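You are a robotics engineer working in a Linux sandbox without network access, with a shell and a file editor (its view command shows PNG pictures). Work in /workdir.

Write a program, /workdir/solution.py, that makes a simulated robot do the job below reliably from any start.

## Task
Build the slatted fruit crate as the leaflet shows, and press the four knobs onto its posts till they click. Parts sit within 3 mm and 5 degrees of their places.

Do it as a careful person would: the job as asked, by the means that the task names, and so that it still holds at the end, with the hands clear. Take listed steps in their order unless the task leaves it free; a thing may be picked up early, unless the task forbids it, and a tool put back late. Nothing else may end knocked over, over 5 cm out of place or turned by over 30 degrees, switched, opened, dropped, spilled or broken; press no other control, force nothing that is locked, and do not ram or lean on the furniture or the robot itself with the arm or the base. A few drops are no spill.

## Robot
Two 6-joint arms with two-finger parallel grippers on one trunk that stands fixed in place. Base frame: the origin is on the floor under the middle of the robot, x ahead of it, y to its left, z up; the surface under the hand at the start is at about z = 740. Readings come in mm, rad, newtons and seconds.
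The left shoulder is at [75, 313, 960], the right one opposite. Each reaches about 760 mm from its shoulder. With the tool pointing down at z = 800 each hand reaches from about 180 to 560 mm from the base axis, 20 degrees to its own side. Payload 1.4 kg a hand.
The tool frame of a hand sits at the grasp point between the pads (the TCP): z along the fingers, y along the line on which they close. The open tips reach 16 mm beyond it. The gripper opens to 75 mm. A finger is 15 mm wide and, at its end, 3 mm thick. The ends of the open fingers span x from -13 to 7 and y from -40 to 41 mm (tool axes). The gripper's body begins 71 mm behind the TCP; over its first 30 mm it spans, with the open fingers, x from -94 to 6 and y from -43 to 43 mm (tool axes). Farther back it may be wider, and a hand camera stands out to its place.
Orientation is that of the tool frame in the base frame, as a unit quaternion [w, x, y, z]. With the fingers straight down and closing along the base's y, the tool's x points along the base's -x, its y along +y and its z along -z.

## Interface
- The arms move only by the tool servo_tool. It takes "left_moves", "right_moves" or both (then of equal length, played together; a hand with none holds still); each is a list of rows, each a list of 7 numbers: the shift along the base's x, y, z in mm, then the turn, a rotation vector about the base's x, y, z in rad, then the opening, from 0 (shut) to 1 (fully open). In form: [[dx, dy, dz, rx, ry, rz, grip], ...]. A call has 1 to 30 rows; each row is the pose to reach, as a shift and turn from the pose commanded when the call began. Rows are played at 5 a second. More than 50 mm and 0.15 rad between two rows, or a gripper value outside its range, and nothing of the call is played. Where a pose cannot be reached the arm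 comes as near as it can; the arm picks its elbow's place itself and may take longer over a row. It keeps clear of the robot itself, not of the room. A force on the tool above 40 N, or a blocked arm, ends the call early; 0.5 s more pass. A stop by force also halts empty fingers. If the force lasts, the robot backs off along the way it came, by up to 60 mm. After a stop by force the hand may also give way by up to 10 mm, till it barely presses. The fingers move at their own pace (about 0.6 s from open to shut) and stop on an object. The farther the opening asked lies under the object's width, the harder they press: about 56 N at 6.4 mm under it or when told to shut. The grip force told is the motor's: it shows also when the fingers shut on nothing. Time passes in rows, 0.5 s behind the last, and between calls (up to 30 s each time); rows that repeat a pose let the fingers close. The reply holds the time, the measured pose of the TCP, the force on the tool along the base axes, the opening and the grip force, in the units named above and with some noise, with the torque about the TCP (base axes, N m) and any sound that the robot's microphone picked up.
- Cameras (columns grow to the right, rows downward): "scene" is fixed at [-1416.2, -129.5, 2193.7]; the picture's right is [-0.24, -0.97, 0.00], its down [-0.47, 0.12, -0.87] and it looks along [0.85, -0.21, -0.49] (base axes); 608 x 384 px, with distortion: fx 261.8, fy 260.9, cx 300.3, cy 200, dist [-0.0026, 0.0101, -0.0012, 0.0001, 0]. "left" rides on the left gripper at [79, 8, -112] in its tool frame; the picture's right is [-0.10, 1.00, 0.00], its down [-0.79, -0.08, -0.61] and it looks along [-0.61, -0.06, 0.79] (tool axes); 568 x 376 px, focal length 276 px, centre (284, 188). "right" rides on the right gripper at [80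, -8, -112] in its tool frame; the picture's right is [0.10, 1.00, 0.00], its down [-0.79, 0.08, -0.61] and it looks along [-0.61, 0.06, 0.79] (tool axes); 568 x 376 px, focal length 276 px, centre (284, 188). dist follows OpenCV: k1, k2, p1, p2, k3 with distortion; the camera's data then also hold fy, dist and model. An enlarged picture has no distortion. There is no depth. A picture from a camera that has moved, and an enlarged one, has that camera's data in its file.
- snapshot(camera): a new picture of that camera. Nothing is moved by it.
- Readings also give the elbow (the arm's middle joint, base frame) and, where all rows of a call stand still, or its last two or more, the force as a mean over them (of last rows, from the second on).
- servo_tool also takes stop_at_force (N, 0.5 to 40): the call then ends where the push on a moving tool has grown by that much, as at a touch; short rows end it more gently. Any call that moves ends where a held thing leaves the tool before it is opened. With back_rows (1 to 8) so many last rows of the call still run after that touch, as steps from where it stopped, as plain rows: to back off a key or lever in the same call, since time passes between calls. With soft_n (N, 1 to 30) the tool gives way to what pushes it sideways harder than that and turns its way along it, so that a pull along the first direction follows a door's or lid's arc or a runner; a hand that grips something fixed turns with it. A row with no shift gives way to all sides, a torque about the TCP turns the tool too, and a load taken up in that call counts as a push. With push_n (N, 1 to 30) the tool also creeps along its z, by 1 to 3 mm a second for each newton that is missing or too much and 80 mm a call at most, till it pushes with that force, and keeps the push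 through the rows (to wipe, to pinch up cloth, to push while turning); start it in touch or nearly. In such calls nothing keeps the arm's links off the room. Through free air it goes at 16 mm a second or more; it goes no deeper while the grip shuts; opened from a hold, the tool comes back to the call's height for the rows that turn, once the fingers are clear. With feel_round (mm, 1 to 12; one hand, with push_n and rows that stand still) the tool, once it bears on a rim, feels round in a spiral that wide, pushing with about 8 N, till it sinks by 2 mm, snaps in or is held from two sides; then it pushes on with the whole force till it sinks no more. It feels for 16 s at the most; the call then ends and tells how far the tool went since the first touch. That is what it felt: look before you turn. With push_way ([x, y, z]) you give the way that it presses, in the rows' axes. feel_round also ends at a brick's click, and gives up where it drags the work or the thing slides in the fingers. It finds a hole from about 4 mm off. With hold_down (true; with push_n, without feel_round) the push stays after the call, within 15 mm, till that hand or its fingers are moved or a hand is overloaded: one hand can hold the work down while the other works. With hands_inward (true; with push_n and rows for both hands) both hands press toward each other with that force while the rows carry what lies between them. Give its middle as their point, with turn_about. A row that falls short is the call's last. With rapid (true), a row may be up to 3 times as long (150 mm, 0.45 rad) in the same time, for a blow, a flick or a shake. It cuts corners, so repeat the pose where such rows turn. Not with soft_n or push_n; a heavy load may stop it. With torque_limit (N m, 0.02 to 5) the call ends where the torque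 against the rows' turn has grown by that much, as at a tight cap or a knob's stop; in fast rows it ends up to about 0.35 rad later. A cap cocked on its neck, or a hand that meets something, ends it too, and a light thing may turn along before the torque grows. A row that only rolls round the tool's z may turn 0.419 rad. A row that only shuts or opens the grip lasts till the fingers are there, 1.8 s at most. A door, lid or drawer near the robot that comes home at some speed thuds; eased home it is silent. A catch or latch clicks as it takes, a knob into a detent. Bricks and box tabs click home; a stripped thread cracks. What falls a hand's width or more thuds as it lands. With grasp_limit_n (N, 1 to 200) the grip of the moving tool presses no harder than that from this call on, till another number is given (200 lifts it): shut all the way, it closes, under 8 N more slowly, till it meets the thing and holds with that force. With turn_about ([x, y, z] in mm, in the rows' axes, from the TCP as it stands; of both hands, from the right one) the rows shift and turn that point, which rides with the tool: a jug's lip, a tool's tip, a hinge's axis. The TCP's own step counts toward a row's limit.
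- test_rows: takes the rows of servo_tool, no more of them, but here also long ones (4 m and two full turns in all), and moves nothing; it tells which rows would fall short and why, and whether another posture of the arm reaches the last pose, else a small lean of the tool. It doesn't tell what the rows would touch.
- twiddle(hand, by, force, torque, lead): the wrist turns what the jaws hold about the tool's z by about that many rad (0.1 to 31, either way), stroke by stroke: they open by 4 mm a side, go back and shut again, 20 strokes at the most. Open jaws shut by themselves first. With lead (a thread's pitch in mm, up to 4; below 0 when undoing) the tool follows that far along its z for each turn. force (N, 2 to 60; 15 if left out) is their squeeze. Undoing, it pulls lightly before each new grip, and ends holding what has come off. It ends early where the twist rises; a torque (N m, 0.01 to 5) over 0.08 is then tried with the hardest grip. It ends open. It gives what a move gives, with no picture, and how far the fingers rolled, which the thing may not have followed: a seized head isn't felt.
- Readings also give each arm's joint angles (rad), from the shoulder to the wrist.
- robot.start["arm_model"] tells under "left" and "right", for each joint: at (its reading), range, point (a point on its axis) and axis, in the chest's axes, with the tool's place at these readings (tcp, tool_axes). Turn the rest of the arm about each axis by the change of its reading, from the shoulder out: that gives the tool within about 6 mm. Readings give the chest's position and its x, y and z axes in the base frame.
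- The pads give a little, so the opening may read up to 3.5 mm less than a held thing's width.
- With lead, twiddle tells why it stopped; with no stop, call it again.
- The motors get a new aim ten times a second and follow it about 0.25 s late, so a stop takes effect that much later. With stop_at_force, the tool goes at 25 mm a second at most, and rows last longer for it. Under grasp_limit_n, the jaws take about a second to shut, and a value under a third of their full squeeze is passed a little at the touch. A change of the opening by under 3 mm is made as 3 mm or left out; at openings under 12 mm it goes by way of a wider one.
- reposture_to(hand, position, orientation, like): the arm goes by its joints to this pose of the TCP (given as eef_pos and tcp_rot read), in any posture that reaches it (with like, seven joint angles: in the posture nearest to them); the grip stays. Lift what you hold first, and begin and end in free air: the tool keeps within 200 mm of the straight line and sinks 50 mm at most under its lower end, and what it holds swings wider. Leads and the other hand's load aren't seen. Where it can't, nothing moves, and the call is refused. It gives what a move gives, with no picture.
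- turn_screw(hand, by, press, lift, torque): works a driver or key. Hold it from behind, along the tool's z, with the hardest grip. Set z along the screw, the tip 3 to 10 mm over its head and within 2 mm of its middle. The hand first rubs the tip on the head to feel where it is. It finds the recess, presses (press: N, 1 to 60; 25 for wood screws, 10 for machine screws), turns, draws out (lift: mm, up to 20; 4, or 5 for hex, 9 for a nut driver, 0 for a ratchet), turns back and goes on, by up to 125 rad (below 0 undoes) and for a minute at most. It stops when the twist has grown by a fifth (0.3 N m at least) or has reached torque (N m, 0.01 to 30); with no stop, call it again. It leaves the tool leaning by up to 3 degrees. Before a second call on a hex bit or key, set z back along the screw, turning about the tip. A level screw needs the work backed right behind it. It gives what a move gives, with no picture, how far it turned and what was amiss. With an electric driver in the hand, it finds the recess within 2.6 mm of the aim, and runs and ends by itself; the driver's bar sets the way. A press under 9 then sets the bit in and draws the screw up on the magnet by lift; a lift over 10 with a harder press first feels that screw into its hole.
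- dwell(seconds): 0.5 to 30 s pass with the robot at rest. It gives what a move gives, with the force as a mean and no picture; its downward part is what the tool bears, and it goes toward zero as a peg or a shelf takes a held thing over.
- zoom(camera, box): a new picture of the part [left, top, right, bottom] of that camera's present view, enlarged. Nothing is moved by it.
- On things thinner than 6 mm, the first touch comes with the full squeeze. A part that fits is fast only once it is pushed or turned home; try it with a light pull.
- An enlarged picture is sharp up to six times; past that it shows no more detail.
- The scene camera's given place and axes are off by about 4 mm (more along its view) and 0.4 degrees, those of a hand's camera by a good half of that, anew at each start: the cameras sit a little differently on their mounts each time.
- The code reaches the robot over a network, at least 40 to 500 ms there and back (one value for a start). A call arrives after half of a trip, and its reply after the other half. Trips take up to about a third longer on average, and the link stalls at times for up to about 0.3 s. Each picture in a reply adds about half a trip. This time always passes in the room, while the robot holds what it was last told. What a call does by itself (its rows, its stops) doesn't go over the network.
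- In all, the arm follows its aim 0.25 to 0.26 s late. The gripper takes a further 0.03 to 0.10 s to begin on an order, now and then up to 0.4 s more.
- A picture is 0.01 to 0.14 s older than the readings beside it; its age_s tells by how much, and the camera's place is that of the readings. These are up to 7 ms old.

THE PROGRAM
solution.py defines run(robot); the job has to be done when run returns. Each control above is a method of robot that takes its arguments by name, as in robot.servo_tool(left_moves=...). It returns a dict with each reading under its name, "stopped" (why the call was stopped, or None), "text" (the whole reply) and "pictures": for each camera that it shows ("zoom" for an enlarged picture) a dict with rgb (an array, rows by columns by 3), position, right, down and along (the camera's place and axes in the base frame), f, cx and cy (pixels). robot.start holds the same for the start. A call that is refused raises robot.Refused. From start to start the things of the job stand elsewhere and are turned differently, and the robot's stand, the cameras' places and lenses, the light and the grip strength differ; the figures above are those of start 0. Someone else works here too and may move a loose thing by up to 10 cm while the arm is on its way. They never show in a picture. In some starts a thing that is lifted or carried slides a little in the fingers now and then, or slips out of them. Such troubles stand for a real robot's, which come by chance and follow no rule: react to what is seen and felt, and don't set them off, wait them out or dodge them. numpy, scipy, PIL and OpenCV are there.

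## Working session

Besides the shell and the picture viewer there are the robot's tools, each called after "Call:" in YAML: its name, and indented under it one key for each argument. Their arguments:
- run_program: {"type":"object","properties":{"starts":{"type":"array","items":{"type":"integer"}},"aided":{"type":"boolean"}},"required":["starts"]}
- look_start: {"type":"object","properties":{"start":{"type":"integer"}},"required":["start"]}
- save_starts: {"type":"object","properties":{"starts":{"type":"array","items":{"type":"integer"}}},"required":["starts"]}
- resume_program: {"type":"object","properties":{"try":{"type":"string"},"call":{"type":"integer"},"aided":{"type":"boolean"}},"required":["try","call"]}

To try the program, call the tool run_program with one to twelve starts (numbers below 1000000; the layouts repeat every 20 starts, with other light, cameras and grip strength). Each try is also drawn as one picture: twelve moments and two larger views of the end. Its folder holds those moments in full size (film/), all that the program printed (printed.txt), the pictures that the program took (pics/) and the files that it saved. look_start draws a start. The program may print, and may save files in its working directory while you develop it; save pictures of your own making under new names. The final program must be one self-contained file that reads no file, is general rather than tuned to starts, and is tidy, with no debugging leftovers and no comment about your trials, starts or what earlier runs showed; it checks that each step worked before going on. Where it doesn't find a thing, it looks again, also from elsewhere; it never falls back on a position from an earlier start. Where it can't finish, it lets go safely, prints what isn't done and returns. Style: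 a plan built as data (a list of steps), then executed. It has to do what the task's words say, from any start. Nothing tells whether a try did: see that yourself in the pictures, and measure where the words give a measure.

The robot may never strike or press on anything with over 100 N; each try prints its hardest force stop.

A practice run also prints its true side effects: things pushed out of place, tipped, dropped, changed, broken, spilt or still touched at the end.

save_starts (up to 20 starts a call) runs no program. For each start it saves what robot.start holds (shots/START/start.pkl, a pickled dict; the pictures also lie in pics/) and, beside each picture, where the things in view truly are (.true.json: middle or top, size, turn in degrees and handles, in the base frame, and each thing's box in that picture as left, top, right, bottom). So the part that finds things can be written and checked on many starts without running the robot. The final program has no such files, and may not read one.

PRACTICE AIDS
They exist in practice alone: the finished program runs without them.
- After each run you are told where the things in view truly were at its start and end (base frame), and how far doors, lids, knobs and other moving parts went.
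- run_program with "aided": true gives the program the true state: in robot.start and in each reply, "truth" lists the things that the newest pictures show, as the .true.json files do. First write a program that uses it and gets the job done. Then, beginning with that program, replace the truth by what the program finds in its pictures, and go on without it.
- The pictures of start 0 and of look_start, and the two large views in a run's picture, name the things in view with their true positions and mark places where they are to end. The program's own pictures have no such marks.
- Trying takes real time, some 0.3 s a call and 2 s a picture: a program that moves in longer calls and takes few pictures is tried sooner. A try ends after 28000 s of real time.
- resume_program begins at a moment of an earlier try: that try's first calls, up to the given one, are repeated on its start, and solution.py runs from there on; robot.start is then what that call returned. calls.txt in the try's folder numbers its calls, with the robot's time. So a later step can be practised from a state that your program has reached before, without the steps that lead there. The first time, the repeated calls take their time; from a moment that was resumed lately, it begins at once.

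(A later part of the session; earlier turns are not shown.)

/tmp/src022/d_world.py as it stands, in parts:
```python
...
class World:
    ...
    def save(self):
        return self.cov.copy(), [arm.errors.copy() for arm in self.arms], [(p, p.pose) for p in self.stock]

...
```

Call:
run_program:
  starts: [800,801,802,803,804,806,807,808,809,810,811,814]

```text
start 800: the program ran to its end; ended at 731 s after 551 calls; force stops 0; side effects: none; picture: runs/022_start800/film.png
truly, at the start (base frame, mm): crate floor middle [594.0, 69.0, 809.0], turned -109.0 degrees; short plain slat middle [376.0, 378.0, 749.0], turned -95.0 degrees; short plain slat middle [555.0, 287.0, 749.0], turned 0.0 degrees; long plain slat middle [513.0, -297.0, 749.0], turned -1.0 degrees; long plain slat middle [488.0, -127.0, 749.0], turned 0.0 degrees; short plain slat middle [529.0, 340.0, 749.0], turned 3.0 degrees; short plain slat middle [559.0, 396.0, 749.0], turned 0.0 degrees; long red slat middle [481.0, -169.0, 749.0], turned 0.0 degrees; long red slat middle [509.0, -346.0, 749.0], turned 2.0 degrees; short plain slat middle [566.0, 480.0, 749.0], turned -1.0 degrees; short plain slat middle [565.0, 593.0, 749.0], turned 140.0 degrees; long green slat middle [417.0, -430.0, 749.0], turned -162.0 degrees; long green slat middle [486.0, -238.0, 749.0], turned 5.0 degrees; corner knob middle [313.0, 275.0, 752.0], turned -84.0 degrees; corner knob middle [430.0, 95.0, 752.0], turned 60.0 degrees; corner knob middle [346.0, 533.0, 752.0], turned 162.0 degrees
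truly, at the end (base frame, mm): crate floor middle [399.0, 81.0, 809.0], turned -98.0 degrees; short plain slat middle [384.0, -33.0, 765.0], turned 172.0 degrees; short plain slat middle [414.0, 195.0, 765.0], turned -8.0 degrees; long plain slat middle [479.0, 69.0, 783.0], turned 82.0 degrees; long plain slat middle [321.0, 92.0, 783.0], turned 82.0 degrees; short plain slat middle [416.0, 194.0, 801.0], turned -8.0 degrees; short plain slat middle [383.0, -33.0, 801.0], turned -8.0 degrees; long red slat middle [478.0, 69.0, 819.0], turned 82.0 degrees; long red slat middle [320.0, 91.0, 819.0], turned 82.0 degrees; short plain slat middle [416.0, 194.0, 837.0], turned -8.0 degrees; short plain slat middle [384.0, -33.0, 837.0], turned 172.0 degrees; long green slat middle [320.0, 91.0, 855.0], turned -98.0 degrees; long green slat middle [478.0, 69.0, 855.0], turned 82.0 degrees; corner knob middle [304.0, -22.0, 877.0], turned -155.0 degrees; corner knob middle [336.0, 206.0, 877.0], turned 48.0 degrees; corner knob middle [462.0, -44.0, 877.0], turned 81.0 degrees
The crate is built.
calls 551 cpu 123 sim 731

start 801: the program ran to its end; ended at 804 s after 557 calls; force stops 0; side effects: none; picture: runs/022_start801/film.png
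truly, at the start (base frame, mm): crate floor middle [560.0, -30.0, 809.0], turned 89.0 degrees; short plain slat middle [555.0, 130.0, 749.0], turned 0.0 degrees; short plain slat middle [516.0, 173.0, 749.0], turned 1.0 degrees; long plain slat middle [610.0, -393.0, 749.0], turned 3.0 degrees; long plain slat middle [542.0, -226.0, 749.0], turned 6.0 degrees; short plain slat middle [569.0, 243.0, 749.0], turned -5.0 degrees; short plain slat middle [540.0, 300.0, 749.0], turned 4.0 degrees; long red slat middle [543.0, -290.0, 749.0], turned 2.0 degrees; long red slat middle [524.0, -456.0, 749.0], turned -2.0 degrees; short plain slat middle [450.0, 480.0, 749.0], turned -174.0 degrees; short plain slat middle [637.0, 412.0, 749.0], turned -9.0 degrees; long green slat middle [534.0, -559.0, 749.0], turned 153.0 degrees; long green slat middle [520.0, -338.0, 749.0], turned 0.0 degrees; corner knob middle [369.0, 87.0, 752.0], turned 78.0 degrees; corner knob middle [360.0, -7.0, 752.0], turned 10.0 degrees; corner knob middle [385.0, 215.0, 752.0], turned -14.0 degrees
truly, at the end (base frame, mm): crate floor middle [441.0, -10.0, 809.0], turned 77.0 degrees; short plain slat middle [415.0, -121.0, 801.0], turned -13.0 degrees; short plain slat middle [467.0, 102.0, 765.0], turned -14.0 degrees; long plain slat middle [363.0, 7.0, 783.0], turned 77.0 degrees; long plain slat middle [520.0, -29.0, 783.0], turned 77.0 degrees; short plain slat middle [415.0, -122.0, 765.0], turned -13.0 degrees; short plain slat middle [468.0, 102.0, 801.0], turned -14.0 degrees; long red slat middle [519.0, -29.0, 819.0], turned 77.0 degrees; long red slat middle [364.0, 7.0, 819.0], turned 77.0 degrees; short plain slat middle [467.0, 101.0, 837.0], turned 167.0 degrees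; short plain slat middle [415.0, -122.0, 837.0], turned -13.0 degrees; long green slat middle [364.0, 7.0, 855.0], turned -103.0 degrees; long green slat middle [518.0, -29.0, 855.0], turned 77.0 degrees; corner knob middle [493.0, -140.0, 877.0], turned 82.0 degrees; corner knob middle [390.0, 120.0, 877.0], turned 4.0 degrees; corner knob middle [546.0, 83.0, 877.0], turned -24.0 degrees
The crate is built.
calls 557 cpu 108 sim 804

start 802: the program ran to its end; ended at 917 s after 635 calls; force stops 0; side effects: none; picture: runs/022_start802/film.png
truly, at the start (base frame, mm): crate floor middle [471.0, -201.0, 809.0], turned -174.0 degrees; short plain slat middle [439.0, -42.0, 749.0], turned 173.0 degrees; short plain slat middle [505.0, 59.0, 749.0], turned -24.0 degrees; long plain slat middle [435.0, -500.0, 749.0], turned 1.0 degrees; long plain slat middle [477.0, -334.0, 749.0], turned 1.0 degrees; short plain slat middle [513.0, 140.0, 749.0], turned -2.0 degrees; short plain slat middle [511.0, 199.0, 749.0], turned -1.0 degrees; long red slat middle [397.0, -393.0, 749.0], turned -177.0 degrees; long red slat middle [481.0, -547.0, 749.0], turned -1.0 degrees; short plain slat middle [486.0, 248.0, 749.0], turned 3.0 degrees; short plain slat middle [386.0, 385.0, 749.0], turned 128.0 degrees; long green slat middle [456.0, -639.0, 749.0], turned 176.0 degrees; long green slat middle [477.0, -452.0, 749.0], turned -3.0 degrees; corner knob middle [354.0, 160.0, 752.0], turned -4.0 degrees; corner knob middle [363.0, 70.0, 752.0], turned 107.0 degrees; corner knob middle [311.0, -5.0, 752.0], turned 132.0 degrees
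truly, at the end (base frame, mm): crate floor middle [434.0, -122.0, 809.0], turned -141.0 degrees; short plain slat middle [524.0, -51.0, 801.0], turned -51.0 degrees; short plain slat middle [345.0, -193.0, 837.0], turned -51.0 degrees; long plain slat middle [384.0, -59.0, 783.0], turned 39.0 degrees; long plain slat middle [485.0, -183.0, 783.0], turned 39.0 degrees; short plain slat middle [524.0, -49.0, 765.0], turned -51.0 degrees; short plain slat middle [345.0, -193.0, 765.0], turned -51.0 degrees; long red slat middle [485.0, -184.0, 819.0], turned -141.0 degrees; long red slat middle [385.0, -59.0, 819.0], turned 39.0 degrees; short plain slat middle [345.0, -193.0, 801.0], turned -51.0 degrees; short plain slat middle [524.0, -49.0, 837.0], turned 129.0 degrees; long green slat middle [383.0, -59.0, 855.0], turned -141.0 degrees; long green slat middle [484.0, -184.0, 855.0], turned 39.0 degrees; corner knob middle [294.0, -131.0, 877.0], turned -39.0 degrees; corner knob middle [395.0, -256.0, 877.0], turned 66.0 degrees; corner knob middle [574.0, -112.0, 877.0], turned 103.0 degrees
The crate is built.
calls 635 cpu 158 sim 917

start 803: the program ran to its end; ended at 1008 s after 701 calls; force stops 0; side effects: none; picture: runs/022_start803/film.png
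truly, at the start (base frame, mm): crate floor middle [437.0, -171.0, 809.0], turned 10.0 degrees; short plain slat middle [329.0, 8.0, 749.0], turned -13.0 degrees; short plain slat middle [410.0, 71.0, 749.0], turned 0.0 degrees; long plain slat middle [494.0, -500.0, 749.0], turned -180.0 degrees; long plain slat middle [498.0, -339.0, 749.0], turned 10.0 degrees; short plain slat middle [333.0, 136.0, 749.0], turned -4.0 degrees; short plain slat middle [338.0, 198.0, 749.0], turned -1.0 degrees; long red slat middle [210.0, -293.0, 749.0], turned -99.0 degrees; long red slat middle [352.0, -562.0, 749.0], turned -10.0 degrees; short plain slat middle [435.0, 252.0, 749.0], turned -1.0 degrees; short plain slat middle [286.0, 363.0, 749.0], turned -27.0 degrees; long green slat middle [334.0, -680.0, 749.0], turned -9.0 degrees; long green slat middle [495.0, -431.0, 749.0], turned -170.0 degrees; corner knob middle [251.0, -110.0, 752.0], turned 97.0 degrees; corner knob middle [278.0, 73.0, 752.0], turned 3.0 degrees; corner knob middle [490.0, 401.0, 752.0], turned 83.0 degrees
truly, at the end (base frame, mm): crate floor middle [425.0, -26.0, 809.0], turned 29.0 degrees; short plain slat middle [525.0, 31.0, 837.0], turned -60.0 degrees; short plain slat middle [325.0, -83.0, 801.0], turned -61.0 degrees; long plain slat middle [386.0, 44.0, 783.0], turned -151.0 degrees; long plain slat middle [465.0, -96.0, 783.0], turned 29.0 degrees; short plain slat middle [526.0, 30.0, 765.0], turned -61.0 degrees; short plain slat middle [326.0, -83.0, 765.0], turned -61.0 degrees; long red slat middle [386.0, 44.0, 819.0], turned -150.0 degrees; long red slat middle [463.0, -96.0, 819.0], turned 29.0 degrees; short plain slat middle [525.0, 30.0, 801.0], turned -61.0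 degrees; short plain slat middle [324.0, -83.0, 837.0], turned -61.0 degrees; long green slat middle [464.0, -97.0, 855.0], turned 29.0 degrees; long green slat middle [385.0, 43.0, 855.0], turned -151.0 degrees; corner knob middle [564.0, -39.0, 877.0], turned 36.0 degrees; corner knob middle [364.0, -152.0, 877.0], turned -31.0 degrees; corner knob middle [486.0, 100.0, 877.0], turned -47.0 degrees
The crate is built.
calls 701 cpu 175 sim 1008

start 804: the program ran to its end; ended at 815 s after 596 calls; force stops 0; side effects: none; picture: runs/022_start804/film.png
truly, at the start (base frame, mm): crate floor middle [530.0, 2.0, 809.0], turned -92.0 degrees; short plain slat middle [530.0, 181.0, 749.0], turned -2.0 degrees; short plain slat middle [552.0, 239.0, 749.0], turned 2.0 degrees; long plain slat middle [625.0, -285.0, 749.0], turned 0.0 degrees; long plain slat middle [602.0, -163.0, 749.0], turned 180.0 degrees; short plain slat middle [555.0, 288.0, 749.0], turned 0.0 degrees; short plain slat middle [566.0, 349.0, 749.0], turned -4.0 degrees; long red slat middle [500.0, -229.0, 749.0], turned 6.0 degrees; long red slat middle [461.0, -354.0, 749.0], turned -13.0 degrees; short plain slat middle [549.0, 411.0, 749.0], turned -5.0 degrees; short plain slat middle [423.0, 546.0, 749.0], turned 20.0 degrees; long green slat middle [578.0, -429.0, 749.0], turned -2.0 degrees; long green slat middle [469.0, -515.0, 749.0], turned -180.0 degrees; corner knob middle [409.0, 309.0, 752.0], turned 157.0 degrees; corner knob middle [408.0, 405.0, 752.0], turned -129.0 degrees; corner knob middle [349.0, 16.0, 752.0], turned 179.0 degrees
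truly, at the end (base frame, mm): crate floor middle [430.0, -1.0, 809.0], turned -103.0 degrees; long plain slat middle [508.0, -19.0, 783.0], turned 77.0 degrees; long plain slat middle [352.0, 16.0, 783.0], turned -103.0 degrees; short plain slat middle [404.0, -113.0, 765.0], turned -13.0 degrees; long red slat middle [508.0, -19.0, 819.0], turned 77.0 degrees; long red slat middle [352.0, 16.0, 819.0], turned 77.0 degrees; short plain slat middle [404.0, -112.0, 801.0], turned -13.0 degrees; short plain slat middle [404.0, -112.0, 837.0], turned -13.0 degrees; long green slat middle [507.0, -19.0, 855.0], turned 77.0 degrees; long green slat middle [352.0, 16.0, 855.0], turned -103.0 degrees; corner knob middle [482.0, -131.0, 877.0], turned -170.0 degrees; corner knob middle [326.0, -95.0, 877.0], turned -134.0 degrees
The crate is built.
calls 596 cpu 114 sim 815

start 806: the program ran to its end; ended at 832 s after 595 calls; force stops 0; side effects: none; picture: runs/022_start806/film.png
truly, at the start (base frame, mm): crate floor middle [560.0, 10.0, 809.0], turned -81.0 degrees; short plain slat middle [574.0, 188.0, 749.0], turned 3.0 degrees; short plain slat middle [541.0, 240.0, 749.0], turned 3.0 degrees; long plain slat middle [533.0, -346.0, 749.0], turned 1.0 degrees; long plain slat middle [494.0, -192.0, 749.0], turned -1.0 degrees; short plain slat middle [523.0, 301.0, 749.0], turned -1.0 degrees; short plain slat middle [555.0, 342.0, 749.0], turned 0.0 degrees; long red slat middle [520.0, -234.0, 749.0], turned 0.0 degrees; long red slat middle [516.0, -412.0, 749.0], turned 0.0 degrees; short plain slat middle [626.0, 394.0, 749.0], turned 4.0 degrees; short plain slat middle [586.0, 524.0, 749.0], turned 51.0 degrees; long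 green slat middle [506.0, -502.0, 749.0], turned -11.0 degrees; long green slat middle [550.0, -284.0, 749.0], turned 1.0 degrees; corner knob middle [343.0, 83.0, 752.0], turned -28.0 degrees; corner knob middle [364.0, -12.0, 752.0], turned 97.0 degrees; corner knob middle [377.0, 356.0, 752.0], turned -175.0 degrees
truly, at the end (base frame, mm): crate floor middle [431.0, 4.0, 809.0], turned -96.0 degrees; short plain slat middle [444.0, 119.0, 765.0], turned -6.0 degrees; short plain slat middle [419.0, -110.0, 765.0], turned -6.0 degrees; long plain slat middle [352.0, 13.0, 783.0], turned 84.0 degrees; long plain slat middle [510.0, -5.0, 783.0], turned 84.0 degrees; short plain slat middle [444.0, 118.0, 801.0], turned -6.0 degrees; short plain slat middle [419.0, -110.0, 801.0], turned -6.0 degrees; long red slat middle [511.0, -5.0, 819.0], turned 84.0 degrees; long red slat middle [352.0, 12.0, 819.0], turned 84.0 degrees; short plain slat middle [444.0, 118.0, 837.0], turned -6.0 degrees; short plain slat middle [418.0, -110.0, 837.0], turned -6.0 degrees; long green slat middle [352.0, 12.0, 855.0], turned 84.0 degrees; long green slat middle [510.0, -5.0, 855.0], turned 83.0 degrees; corner knob middle [364.0, 127.0, 877.0], turned -44.0 degrees; corner knob middle [523.0, 110.0, 877.0], turned 76.0 degrees; corner knob middle [498.0, -119.0, 877.0], turned 170.0 degrees
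The crate is built.
calls 595 cpu 131 sim 832

start 807: the program ran to its end; ended at 753 s after 581 calls; force stops 0; side effects: none; picture: runs/022_start807/film.png
truly, at the start (base frame, mm): crate floor middle [477.0, -198.0, 809.0], turned 176.0 degrees; short plain slat middle [526.0, -6.0, 749.0], turned 174.0 degrees; short plain slat middle [544.0, 67.0, 749.0], turned -8.0 degrees; long plain slat middle [483.0, -496.0, 749.0], turned -3.0 degrees; long plain slat middle [447.0, -336.0, 749.0], turned -2.0 degrees; short plain slat middle [579.0, 137.0, 749.0], turned -8.0 degrees; short plain slat middle [548.0, 192.0, 749.0], turned 1.0 degrees; long red slat middle [528.0, -391.0, 749.0], turned 0.0 degrees; long red slat middle [470.0, -546.0, 749.0], turned 0.0 degrees; short plain slat middle [546.0, 243.0, 749.0], turned 1.0 degrees; short plain slat middle [415.0, 316.0, 749.0], turned 1.0 degrees; long green slat middle [569.0, -610.0, 749.0], turned -177.0 degrees; long green slat middle [488.0, -439.0, 749.0], turned 2.0 degrees; corner knob middle [331.0, 236.0, 752.0], turned -100.0 degrees; corner knob middle [639.0, 372.0, 752.0], turned -49.0 degrees; corner knob middle [405.0, 84.0, 752.0], turned -11.0 degrees
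truly, at the end (base frame, mm): crate floor middle [424.0, -120.0, 809.0], turned -139.0 degrees; short plain slat middle [512.0, -46.0, 765.0], turned 130.0 degrees; short plain slat middle [337.0, -195.0, 837.0], turned -49.0 degrees; long plain slat middle [373.0, -60.0, 783.0], turned 41.0 degrees; long plain slat middle [477.0, -180.0, 783.0], turned 41.0 degrees; short plain slat middle [338.0, -196.0, 765.0], turned -49.0 degrees; short plain slat middle [510.0, -45.0, 801.0], turned -49.0 degrees; long red slat middle [477.0, -181.0, 819.0], turned 41.0 degrees; long red slat middle [372.0, -61.0, 819.0], turned 41.0 degrees; short plain slat middle [337.0, -195.0, 801.0], turned -49.0 degrees; short plain slat middle [511.0, -46.0, 837.0], turned -49.0 degrees; long green slat middle [371.0, -60.0, 855.0], turned -139.0 degrees; long green slat middle [476.0, -182.0, 855.0], turned 41.0 degrees; corner knob middle [285.0, -135.0, 877.0], turned -149.0 degrees; corner knob middle [459.0, 15.0, 877.0], turned -92.0 degrees; corner knob middle [389.0, -256.0, 877.0], turned -52.0 degrees
The crate is built.
calls 581 cpu 130 sim 753

start 808: the program ran to its end; ended at 767 s after 561 calls; force stops 0; side effects: none; picture: runs/022_start808/film.png
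truly, at the start (base frame, mm): crate floor middle [556.0, 114.0, 809.0], turned 110.0 degrees; short plain slat middle [347.0, 221.0, 749.0], turned -91.0 degrees; short plain slat middle [496.0, 325.0, 749.0], turned -7.0 degrees; long plain slat middle [464.0, -245.0, 749.0], turned 1.0 degrees; long plain slat middle [457.0, -69.0, 749.0], turned 0.0 degrees; short plain slat middle [495.0, 390.0, 749.0], turned 2.0 degrees; short plain slat middle [505.0, 442.0, 749.0], turned 0.0 degrees; long red slat middle [435.0, -140.0, 749.0], turned -3.0 degrees; long red slat middle [453.0, -332.0, 749.0], turned -7.0 degrees; short plain slat middle [515.0, 507.0, 749.0], turned -12.0 degrees; short plain slat middle [500.0, 634.0, 749.0], turned 147.0 degrees; long green slat middle [459.0, -447.0, 749.0], turned 164.0 degrees; long green slat middle [470.0, -188.0, 749.0], turned 0.0 degrees; corner knob middle [322.0, -21.0, 752.0], turned -144.0 degrees; corner knob middle [368.0, 33.0, 752.0], turned 138.0 degrees; corner knob middle [314.0, 88.0, 752.0], turned 13.0 degrees
truly, at the end (base frame, mm): crate floor middle [414.0, 147.0, 809.0], turned 69.0 degrees; short plain slat middle [372.0, 40.0, 801.0], turned 158.0 degrees; short plain slat middle [457.0, 253.0, 765.0], turned -22.0 degrees; long plain slat middle [340.0, 176.0, 783.0], turned 69.0 degrees; long plain slat middle [490.0, 118.0, 783.0], turned -111.0 degrees; short plain slat middle [372.0, 40.0, 765.0], turned -21.0 degrees; short plain slat middle [457.0, 253.0, 801.0], turned -22.0 degrees; long red slat middle [340.0, 176.0, 819.0], turned 69.0 degrees; long red slat middle [489.0, 118.0, 819.0], turned 69.0 degrees; short plain slat middle [457.0, 254.0, 837.0], turned -21.0 degrees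; short plain slat middle [373.0, 41.0, 837.0], turned 159.0 degrees; long green slat middle [340.0, 176.0, 855.0], turned -111.0 degrees; long green slat middle [488.0, 119.0, 855.0], turned 68.0 degrees; corner knob middle [382.0, 284.0, 877.0], turned -120.0 degrees; corner knob middle [298.0, 69.0, 877.0], turned 158.0 degrees; corner knob middle [531.0, 225.0, 877.0], turned 67.0 degrees
The crate is built.
calls 561 cpu 124 sim 766

start 809: the program ran to its end; ended at 819 s after 514 calls; force stops 0; side effects: none; picture: runs/022_start809/film.png
truly, at the start (base frame, mm): crate floor middle [543.0, -109.0, 809.0], turned -99.0 degrees; short plain slat middle [390.0, -93.0, 749.0], turned 81.0 degrees; short plain slat middle [564.0, 110.0, 749.0], turned -24.0 degrees; long plain slat middle [530.0, -428.0, 749.0], turned 180.0 degrees; long plain slat middle [520.0, -280.0, 749.0], turned 0.0 degrees; short plain slat middle [553.0, 194.0, 749.0], turned 4.0 degrees; short plain slat middle [577.0, 248.0, 749.0], turned 1.0 degrees; long red slat middle [494.0, -334.0, 749.0], turned -4.0 degrees; long red slat middle [670.0, -524.0, 749.0], turned -6.0 degrees; short plain slat middle [580.0, 298.0, 749.0], turned 5.0 degrees; short plain slat middle [555.0, 350.0, 749.0], turned 0.0 degrees; long green slat middle [629.0, -616.0, 749.0], turned -179.0 degrees; long green slat middle [520.0, -388.0, 749.0], turned 0.0 degrees; corner knob middle [415.0, 385.0, 752.0], turned 26.0 degrees; corner knob middle [399.0, 104.0, 752.0], turned -147.0 degrees; corner knob middle [593.0, 412.0, 752.0], turned -109.0 degrees
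truly, at the end (base frame, mm): crate floor middle [464.0, -69.0, 809.0], turned -129.0 degrees; short plain slat middle [392.0, -159.0, 801.0], turned 142.0 degrees; short plain slat middle [536.0, 20.0, 765.0], turned -39.0 degrees; long plain slat middle [401.0, -20.0, 783.0], turned -129.0 degrees; long plain slat middle [527.0, -120.0, 783.0], turned 51.0 degrees; short plain slat middle [392.0, -159.0, 765.0], turned -39.0 degrees; short plain slat middle [534.0, 21.0, 801.0], turned -39.0 degrees; long red slat middle [526.0, -120.0, 819.0], turned 51.0 degrees; long red slat middle [401.0, -20.0, 819.0], turned 52.0 degrees; short plain slat middle [535.0, 20.0, 837.0], turned -39.0 degrees; short plain slat middle [393.0, -159.0, 837.0], turned -38.0 degrees; long green slat middle [400.0, -20.0, 855.0], turned -128.0 degrees; long green slat middle [525.0, -120.0, 855.0], turned 51.0 degrees; corner knob middle [473.0, 70.0, 877.0], turned -109.0 degrees; corner knob middle [598.0, -29.0, 877.0], turned -170.0 degrees; corner knob middle [329.0, -109.0, 877.0], turned 177.0 degrees
The crate is built.
calls 514 cpu 102 sim 819

start 810: the program ran to its end; ended at 823 s after 579 calls; force stops 0; side effects: none; picture: runs/022_start810/film.png
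truly, at the start (base frame, mm): crate floor middle [623.0, -83.0, 809.0], turned 175.0 degrees; short plain slat middle [662.0, 107.0, 749.0], turned 23.0 degrees; short plain slat middle [439.0, 80.0, 749.0], turned 80.0 degrees; long plain slat middle [554.0, -386.0, 749.0], turned -2.0 degrees; long plain slat middle [521.0, -219.0, 749.0], turned 1.0 degrees; short plain slat middle [536.0, 215.0, 749.0], turned 0.0 degrees; short plain slat middle [626.0, 285.0, 749.0], turned -8.0 degrees; long red slat middle [489.0, -285.0, 749.0], turned 6.0 degrees; long red slat middle [496.0, -470.0, 749.0], turned -4.0 degrees; short plain slat middle [611.0, 384.0, 749.0], turned 17.0 degrees; short plain slat middle [570.0, 503.0, 749.0], turned 22.0 degrees; long green slat middle [526.0, -595.0, 749.0], turned 145.0 degrees; long green slat middle [520.0, -338.0, 749.0], turned 0.0 degrees; corner knob middle [504.0, 53.0, 752.0], turned 134.0 degrees; corner knob middle [408.0, 411.0, 752.0], turned -120.0 degrees; corner knob middle [477.0, 342.0, 752.0], turned 166.0 degrees
truly, at the end (base frame, mm): crate floor middle [460.0, 9.0, 809.0], turned -118.0 degrees; short plain slat middle [515.0, 109.0, 837.0], turned -28.0 degrees; short plain slat middle [405.0, -93.0, 765.0], turned 152.0 degrees; long plain slat middle [390.0, 46.0, 783.0], turned 62.0 degrees; long plain slat middle [531.0, -30.0, 783.0], turned 62.0 degrees; short plain slat middle [514.0, 110.0, 765.0], turned -28.0 degrees; short plain slat middle [515.0, 110.0, 801.0], turned -29.0 degrees; long red slat middle [531.0, -30.0, 819.0], turned 62.0 degrees; long red slat middle [390.0, 46.0, 819.0], turned 62.0 degrees; short plain slat middle [406.0, -92.0, 801.0], turned -28.0 degrees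; short plain slat middle [406.0, -93.0, 837.0], turned -28.0 degrees; long green slat middle [390.0, 47.0, 855.0], turned -118.0 degrees; long green slat middle [531.0, -30.0, 855.0], turned 62.0 degrees; corner knob middle [444.0, 148.0, 877.0], turned 96.0 degrees; corner knob middle [335.0, -55.0, 877.0], turned -121.0 degrees; corner knob middle [476.0, -131.0, 877.0], turned 114.0 degrees
The crate is built.
calls 579 cpu 129 sim 823

start 811: the program ran to its end; ended at 1076 s after 603 calls; force stops 0; side effects: none; picture: runs/022_start811/film.png
truly, at the start (base frame, mm): crate floor middle [640.0, -109.0, 809.0], turned 1.0 degrees; short plain slat middle [482.0, 147.0, 749.0], turned -81.0 degrees; short plain slat middle [596.0, 139.0, 749.0], turned -87.0 degrees; long plain slat middle [470.0, -392.0, 749.0], turned 0.0 degrees; long plain slat middle [470.0, -230.0, 749.0], turned 0.0 degrees; short plain slat middle [385.0, -52.0, 749.0], turned -86.0 degrees; short plain slat middle [308.0, 182.0, 749.0], turned 94.0 degrees; long red slat middle [487.0, -280.0, 749.0], turned 1.0 degrees; long red slat middle [406.0, -449.0, 749.0], turned 173.0 degrees; short plain slat middle [523.0, 487.0, 749.0], turned -8.0 degrees; short plain slat middle [487.0, 378.0, 749.0], turned 0.0 degrees; long green slat middle [547.0, -545.0, 749.0], turned 17.0 degrees; long green slat middle [446.0, -325.0, 749.0], turned -1.0 degrees; corner knob middle [411.0, 204.0, 752.0], turned 163.0 degrees; corner knob middle [292.0, 424.0, 752.0], turned -37.0 degrees; corner knob middle [452.0, 289.0, 752.0], turned 35.0 degrees
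truly, at the end (base frame, mm): crate floor middle [414.0, 26.0, 809.0], turned -87.0 degrees; short plain slat middle [408.0, 140.0, 765.0], turned 2.0 degrees; short plain slat middle [419.0, -88.0, 837.0], turned 3.0 degrees; long plain slat middle [335.0, 22.0, 783.0], turned 93.0 degrees; long plain slat middle [494.0, 29.0, 783.0], turned 93.0 degrees; short plain slat middle [418.0, -89.0, 801.0], turned 2.0 degrees; short plain slat middle [419.0, -88.0, 765.0], turned -177.0 degrees; long red slat middle [493.0, 30.0, 819.0], turned 93.0 degrees; long red slat middle [334.0, 22.0, 819.0], turned -87.0 degrees; short plain slat middle [408.0, 140.0, 837.0], turned 3.0 degrees; short plain slat middle [409.0, 140.0, 801.0], turned 3.0 degrees; long green slat middle [334.0, 22.0, 855.0], turned 93.0 degrees; long green slat middle [494.0, 29.0, 855.0], turned 93.0 degrees; corner knob middle [489.0, 144.0, 877.0], turned 44.0 degrees; corner knob middle [339.0, -93.0, 877.0], turned -121.0 degrees; corner knob middle [499.0, -85.0, 877.0], turned -5.0 degrees
The crate is built.
calls 603 cpu 130 sim 1076

start 814: the program ran to its end; ended at 858 s after 610 calls; force stops 0; side effects: none; picture: runs/022_start814/film.png
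truly, at the start (base frame, mm): crate floor middle [563.0, -49.0, 809.0], turned -2.0 degrees; short plain slat middle [555.0, 80.0, 749.0], turned 0.0 degrees; short plain slat middle [555.0, 134.0, 749.0], turned 0.0 degrees; long plain slat middle [491.0, -391.0, 749.0], turned -6.0 degrees; long plain slat middle [522.0, -288.0, 749.0], turned 2.0 degrees; short plain slat middle [546.0, 178.0, 749.0], turned -1.0 degrees; short plain slat middle [477.0, 233.0, 749.0], turned 4.0 degrees; long red slat middle [520.0, -334.0, 749.0], turned 0.0 degrees; long red slat middle [465.0, -469.0, 749.0], turned 1.0 degrees; short plain slat middle [496.0, 296.0, 749.0], turned 177.0 degrees; short plain slat middle [601.0, 428.0, 749.0], turned 4.0 degrees; long green slat middle [480.0, -656.0, 749.0], turned 165.0 degrees; long green slat middle [474.0, -220.0, 749.0], turned -1.0 degrees; corner knob middle [357.0, -147.0, 752.0], turned -110.0 degrees; corner knob middle [406.0, 138.0, 752.0], turned -83.0 degrees; corner knob middle [388.0, -26.0, 752.0], turned 163.0 degrees
truly, at the end (base frame, mm): crate floor middle [479.0, -68.0, 809.0], turned 42.0 degrees; short plain slat middle [563.0, 9.0, 837.0], turned -48.0 degrees; long plain slat middle [425.0, -8.0, 783.0], turned 43.0 degrees; long plain slat middle [533.0, -127.0, 783.0], turned 42.0 degrees; short plain slat middle [394.0, -146.0, 765.0], turned -48.0 degrees; short plain slat middle [564.0, 9.0, 801.0], turned -48.0 degrees; long red slat middle [533.0, -127.0, 819.0], turned 42.0 degrees; long red slat middle [425.0, -9.0, 819.0], turned 42.0 degrees; short plain slat middle [393.0, -145.0, 801.0], turned 132.0 degrees; short plain slat middle [393.0, -145.0, 837.0], turned -48.0 degrees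; long green slat middle [425.0, -9.0, 855.0], turned -138.0 degrees; long green slat middle [532.0, -128.0, 855.0], turned 42.0 degrees; corner knob middle [447.0, -204.0, 877.0], turned -102.0 degrees; corner knob middle [340.0, -86.0, 877.0], turned 133.0 degrees
The crate is built.
calls 610 cpu 156 sim 858
```

```bash
cd /workdir; for d in runs/022_*; do echo "== $d"; grep -h "FAIL\|lost at\|pushed home\|stance\|route \|pressed False\|short of" $d/notes.txt | cut -c1-200; echo "entered: $(grep -c 'entered' $d/notes.txt) pressed True: $(grep -c 'pressed True' $d/notes.txt) heard: $(grep -o 'heard.*' $d/notes.txt | sort | uniq -c | tr '\n' ';' | cut -c1-250)"; done
```

```text
== runs/022_start800
entered: 16 pressed True: 4 heard:       4 heard: snap'];
== runs/022_start801
entered: 16 pressed True: 4 heard:       4 heard: snap'];
== runs/022_start802
[119] lost at [524. 138. 778.]
[119] FAIL first two short slats: the short plain slat slipped out of the fingers
[125] FAIL first two short slats: the short plain slat is no longer where it was
[282] lost at [504. 250. 740.]
[282] FAIL second two short slats: the short plain slat slipped out of the fingers
entered: 17 pressed True: 4 heard:       4 heard: snap'];
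== runs/022_start803
[345] FAIL two long red slats: the long red slat would not go onto the posts
[362] stance [281.  79. 752.] [-0.48  0.88 -0.  ] -> [0. 0. 1.]
[375] lost at [ 511. -240.  923.]
[375] FAIL two long red slats: the long red slat slipped out of the fingers
entered: 21 pressed True: 4 heard:       4 heard: snap'];
== runs/022_start804
entered: 16 pressed True: 4 heard:       4 heard: snap'];
== runs/022_start806
[357] lost at [517. 495. 862.]
[357] FAIL last two short slats: the short plain slat slipped out of the fingers
[401] lost at [ 552. -282.  777.]
[401] FAIL two long green slats: the long green slat slipped out of the fingers
entered: 16 pressed True: 4 heard:       4 heard: snap'];
== runs/022_start807
entered: 16 pressed True: 4 heard:       4 heard: snap'];
== runs/022_start808
[102] FAIL bring the floor within reach: the crate is no longer where it was
entered: 16 pressed True: 4 heard:       4 heard: snap'];
== runs/022_start809
[480] FAIL four knobs: the knob is no longer where it was
entered: 16 pressed True: 4 heard:       4 heard: snap'];
== runs/022_start810
[192] lost at [ 526. -212.  779.]
[192] FAIL two long plain slats: the long plain slat slipped out of the fingers
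[408] lost at [ 529. -332.  784.]
[408] FAIL two long green slats: the long green slat slipped out of the fingers
entered: 16 pressed True: 4 heard:       4 heard: snap'];
== runs/022_start811
[63] FAIL bring the floor within reach: the short plain slat is no longer where it was
[67] FAIL bring the floor within reach: the short plain slat is no longer where it was
entered: 16 pressed True: 4 heard:       4 heard: snap'];
== runs/022_start814
entered: 17 pressed True: 4 heard:       4 heard: snap'];
```

View /workdir/runs/022_start803/film.png

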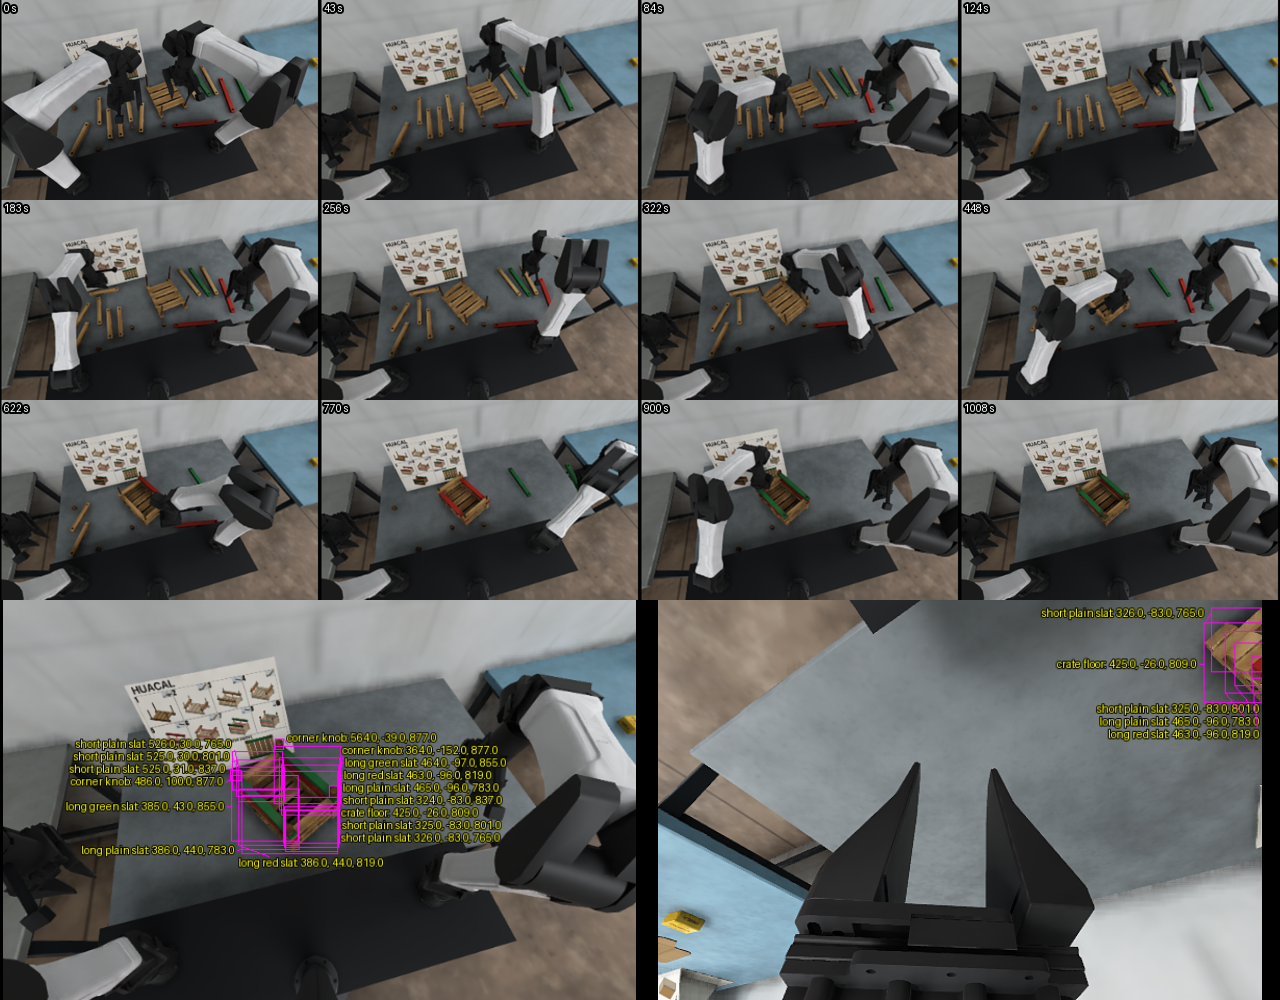

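```bash
cd /workdir; awk -F'[][]' '$2>=305 && $2<=400' runs/022_start803/notes.txt | grep -v "look " | cut -c1-190; ls runs/022_start804/film | head -30
```

```text
[305]   line up [-2.6  0.3  3.4 -2.7  0.4 -2.2]
[307]   line up [-2.5  0.3  4.5 -2.6  1.3  1.3]
[309]   line up [-1.2  0.2  4.  -1.2  1.1  2.5]
[311]   line up [-0.1  0.   3.9 -0.1  0.9  3.2]
[313] entered [ 0.7  0.7 -8.4  0.7  0.7 -5.9] [-0.2  0.7  0.4] None
[317]   line up [-1.1  1.7  5.2 -1.1  1.5  5.7]
[319]   line up [-0.4  1.2  5.3 -0.4  0.8  6.3]
[321]   line up [ 1.2 -0.3  5.7  1.3 -1.3  5.6]
[323]   line up [ 1.2 -0.6  5.8  1.2 -0.6  5.5]
[325] entered [-0.7 -3.1 -3.9 -0.7 -1.2 -3.9] [ 5.   3.2 14.6] None
[329]   line up [-0.7 -2.5  5.1 -0.7 -1.8  5.2]
[331]   line up [-0.5 -0.1  4.9 -0.5  0.8  5. ]
[333] entered [ 0.2  3.4 -4.   0.2  0.8 -6.7] [ 4.4  2.7 14.1] None
[337]   line up [-0.6  1.7  4.5 -0.6  0.7  3.9]
[339]   line up [-0.9  1.1  4.8 -0.9  0.1  4.2]
[341]   line up [-0.4 -0.4  4.4 -0.4  0.1  4.9]
[343] entered [ 0.2 -4.5 -3.9  0.2 -1.4 -6.9] [-3.3 -1.   7.6] None
[345] FAIL two long red slats: the long red slat would not go onto the posts
[351] amiss {knob: array([101.62,   0.17])}
[351]   found knob [284.  80. 752.] 120.0 [-0.5   0.87  0.  ]
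[351] set down long red slat [ 510. -240.  749.] 60.0
[359] amiss {knob: array([60.95,  0.4 ])}
[362] amiss {knob: array([97.62,  0.49])}
[362]   odds [281.  79. 752.] [-0.5  0.9 -0. ] -107
[362] stance [281.  79. 752.] [-0.48  0.88 -0.  ] -> [0. 0. 1.]
[364]   odds [283.  77. 752.] [-0. -0.  1.] 94
[364] take right long red slat [ 509. -240.  749.] hold [-73.   0.  10.] 0.0
[371]   at long red slat [-0.7  0.4  0.9] [0.1 0.1 0. ]
[375] stopped: stopped in row 6 (right hand): the held thing left the tool; the commanded pose is now the measured one []
[375] lost at [ 511. -240.  923.]
[375] FAIL two long red slats: the long red slat slipped out of the fingers
[379]   found long red slat [ 529. -284.  749.] 67.0 
[379] take right long red slat [ 531. -281.  749.] hold [-73.   0.  10.] 0.0
[381] amiss {long red slat: array([499.53,   0.15])}
[385]   at long red slat [-0.7  1.1  1.3] [ 0.2 -0.3 -0.2]
[394]   line up [ 0.2 -0.9  2.5  0.2 -1.2 -1.3]
[396]   line up [ 0.6 -1.4  4.1  0.6 -0.7  0.8]
[398]   line up [-0.6 -1.3  3.6 -0.6 -0.7  2.1]
[400]   line up [ 0.6 -1.4  4.1  0.6 -0.9  4. ]
00_0s.png
01_37s.png
02_70s.png
03_106s.png
04_153s.png
05_195s.png
06_274s.png
07_338s.png
08_467s.png
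09_644s.png
10_716s.png
11_815s.png
```

```bash
cd /workdir; awk -F'[][]' '$2>=270 && $2<=316' runs/022_start803/notes.txt | cut -c1-190;  awk -F'[][]' '$2>=400 && $2<=410' runs/022_start803/notes.txt | cut -c1-190; cat dev/entries.py | head -40
```

```text
[270]   look l [-0.2  0.9 -0.8] s97 s89 s98
[274]   odds [ 255. -106.  752.] [-0.  0.  1.] 82
[274]   look l [ 0.4 -0.8 -1.6] c59 l95 l98 l78 s11 s70 s95 k100
[276]   odds [ 255. -106.  752.] [-0.  0.  1.] 53
[276]   look l [-0.4 -1.2 -1.1] c59 l95 l98 l77 s1 s72 s88 k100
[276]   line up [-0.1  1.3  3.5 -0.5  1.3  0.6]
[278]   odds [ 255. -106.  752.] [-0.  0.  1.] 96
[278]   look l [-0.  -0.3 -1. ] c59 l94 l97 l78 s6 s73 s90 k100
[278]   line up [0.1 1.2 2.4 0.1 1.2 0.6]
[280]   odds [ 255. -106.  752.] [-0.  0.  1.] 68
[280]   look l [ 0.  -0.1  0.2] c55 l94 l98 l80 s1 s71 s85 k100
[280]   line up [ 0.2 -0.4  4.3  0.6 -0.4  3.7]
[282]   odds [ 255. -106.  752.] [-0.  0.  1.] 83
[282]   look l [ 0.2 -0.3 -0.9] c60 l93 l99 l78 s1 s71 s89 k100
[282] entered [  0.    0.8 -11.5   0.4   0.8 -11.3] [ 2.5 -3.2 -0.1] None
[284]   release 4 above the seat [-0.3  0.3  0.9]
[287]   look l [ 0.6 -0.3 -1.7] c73 l94 l97 l86 s7 s93 s98 k100
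[287] seated short plain slat [0.2 0.3 2.5] [ 1.   0.2 -0.2] [304.57   0.93]
[287] take right long red slat [ 359. -557.  749.] hold [-73.   0.  10.] 0.0
[290]   look r [ 0.2  1.7 -0.7] l94 l98 l97
[292]   look r [-0.  1. -0.] l100 l99 l100
[294]   look r [-0.3  0.5  0.1] l100 l100 l100
[294]   at long red slat [0.3 0.9 1.5] [-0.   0.1 -0.3]
[297]   look r [0.6 1.2 0.6] l100 l100 l95
[301] amiss {knob: array([125.52,   0.13])}
[301] gone {knob: array([64.8 ,  0.47])}
[301]   look r [-0.5 -2.  -1.2] c73 l95 l97 s83 s100 s83 s89 k100
[303]   look r [-0.8 -0.6 -0.9] c71 l96 l97 s79 s100 s84 s36 k100
[303]   line up [-2.5 -0.2  4.9 -2.6 -2.9  0. ]
[305]   look r [-0.2  0.2 -0.8] c65 l97 l97 s82 s94 s86 s26 k95
[305]   line up [-2.6  0.3  3.4 -2.7  0.4 -2.2]
[307]   look r [-0.5 -0.1 -0.3] c77 l96 l97 s80 s97 s87 s39 k100
[307]   line up [-2.5  0.3  4.5 -2.6  1.3  1.3]
[309]   look r [-0.   0.1 -0.2] c66 l95 l97 s82 s100 s86 s38 k95
[309]   line up [-1.2  0.2  4.  -1.2  1.1  2.5]
[311]   look r [-0.3 -0.1  0.3] c69 l95 l97 s81 s100 s86 s37 k95
[311]   line up [-0.1  0.   3.9 -0.1  0.9  3.2]
[313]   look r [-0.2 -0.6 -0.2] c82 l95 l96 s83 s100 s87 k94
[313] entered [ 0.7  0.7 -8.4  0.7  0.7 -5.9] [-0.2  0.7  0.4] None
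[315]   look r [-0.3 -0.4 -0.8] c78 l95 l97 s83 s100 s86 s88 s48 k91
[400]   look r [ 0.3 -0.7 -0.1] c76 l95 l97 s87 s97 s88 s54 k76
[400]   line up [ 0.6 -1.4  4.1  0.6 -0.9  4. ]
[402]   look r [ 0.  -0.1  0. ] c75 l95 l97 s86 s100 s87 s57 k75
[402]   line up [ 0.6 -1.4  4.2  0.6 -0.9  3.9]
[404]   look r [ 0.4 -0.7 -0.2] c75 l96 l97 s84 s100 s92 s57 k95
[404] entered [  0.1   0.6 -10.5   0.   -0.3  -8.3] [-0.1 -0.6  0. ] None
[406]   release 4 above the seat [-0.2  1.4  0.5]
[409]   look r [ 0.7 -1.1 -1.5] c69 l95 l96 s89 s100 s88 s84 s73 k100 k90
[409] seated long red slat [-1.2  0.3 -0. ] [-0.1  0.2 -0.1] [474.57   0.95]
[409] take right long red slat [ 215. -289.  749.] hold [120.   0.  10.] 0.0
import re,sys,glob,numpy as np,collections
np.set_printoptions(precision=2,suppress=True,linewidth=200)
rows=[]
for d in sorted(sum((glob.glob('/workdir/runs/'+a+'*') for a in sys.argv[1:]),[])):
    take=None; n=0
    for l in open(d+'/notes.txt'):
        if ' take ' in l: take=l; n=0
        if 'line up' in l: lu=np.array(re.search(r'up \[(.*?)\]',l).group(1).split(),float)
        if ' entered ' in l:
            o=np.array(re.search(r'entered \[(.*?)\]',l).group(1).split(),float); m=re.search(r'take (\w+) (.*?) \[.*hold \[(.*?)\] (\S+)',take)
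            rows.append(dict(run=d[-3:],call=l.split(']')[0][1:],arm=m.group(1),part=m.group(2),hold=(float(m.group(3).split()[0]),float(m.group(4))),n=n,o=o,lu=lu)); n+=1
for part in sorted({r['part'] for r in rows}):
    R=[r for r in rows if r['part']==part and r['n']==0]; ok=[r for r in R if r['o'][2::3].max()<-4.5]
    O=np.array([r['o'] for r in ok]); print(part,len(R),'first failed',len(R)-len(ok),'mean',O.mean(0),'sd',O.std(0),'max',np.abs(O).max(0))
    print('    ',collections.Counter(r['hold'] for r in R).most_common(5))
for r in rows:
    if r['o'][2::3].max()>=-4.5 or r['n'] or np.abs(np.delete(r['o'],np.s_[2::3])).max()>2: print(r['run'],r['call'],r['arm'],r['part'],r['hold'],r['n'],r['lu'],r['o'])
```

```bash
cd /workdir; python3 - <<'EOF'
from PIL import Image
ims=[Image.open(f'runs/022_start{s}/film.png').crop((0,600,640,1000)) for s in (804,814)]
import glob
ims+=[Image.open(sorted(glob.glob(f'runs/022_start{s}/film/*'))[-1]).convert('RGB') for s in (804,814)]
print([i.size for i in ims])
o=Image.new('RGB',(1280,900))
for k,i in enumerate(ims): o.paste(i.resize((640,int(640*i.size[1]/i.size[0]))),(640*(k%2),400*(k//2)))
o.save('dev/t.png')
EOF
```

```text
[(640, 400), (640, 400), (640, 400), (640, 400)]
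```

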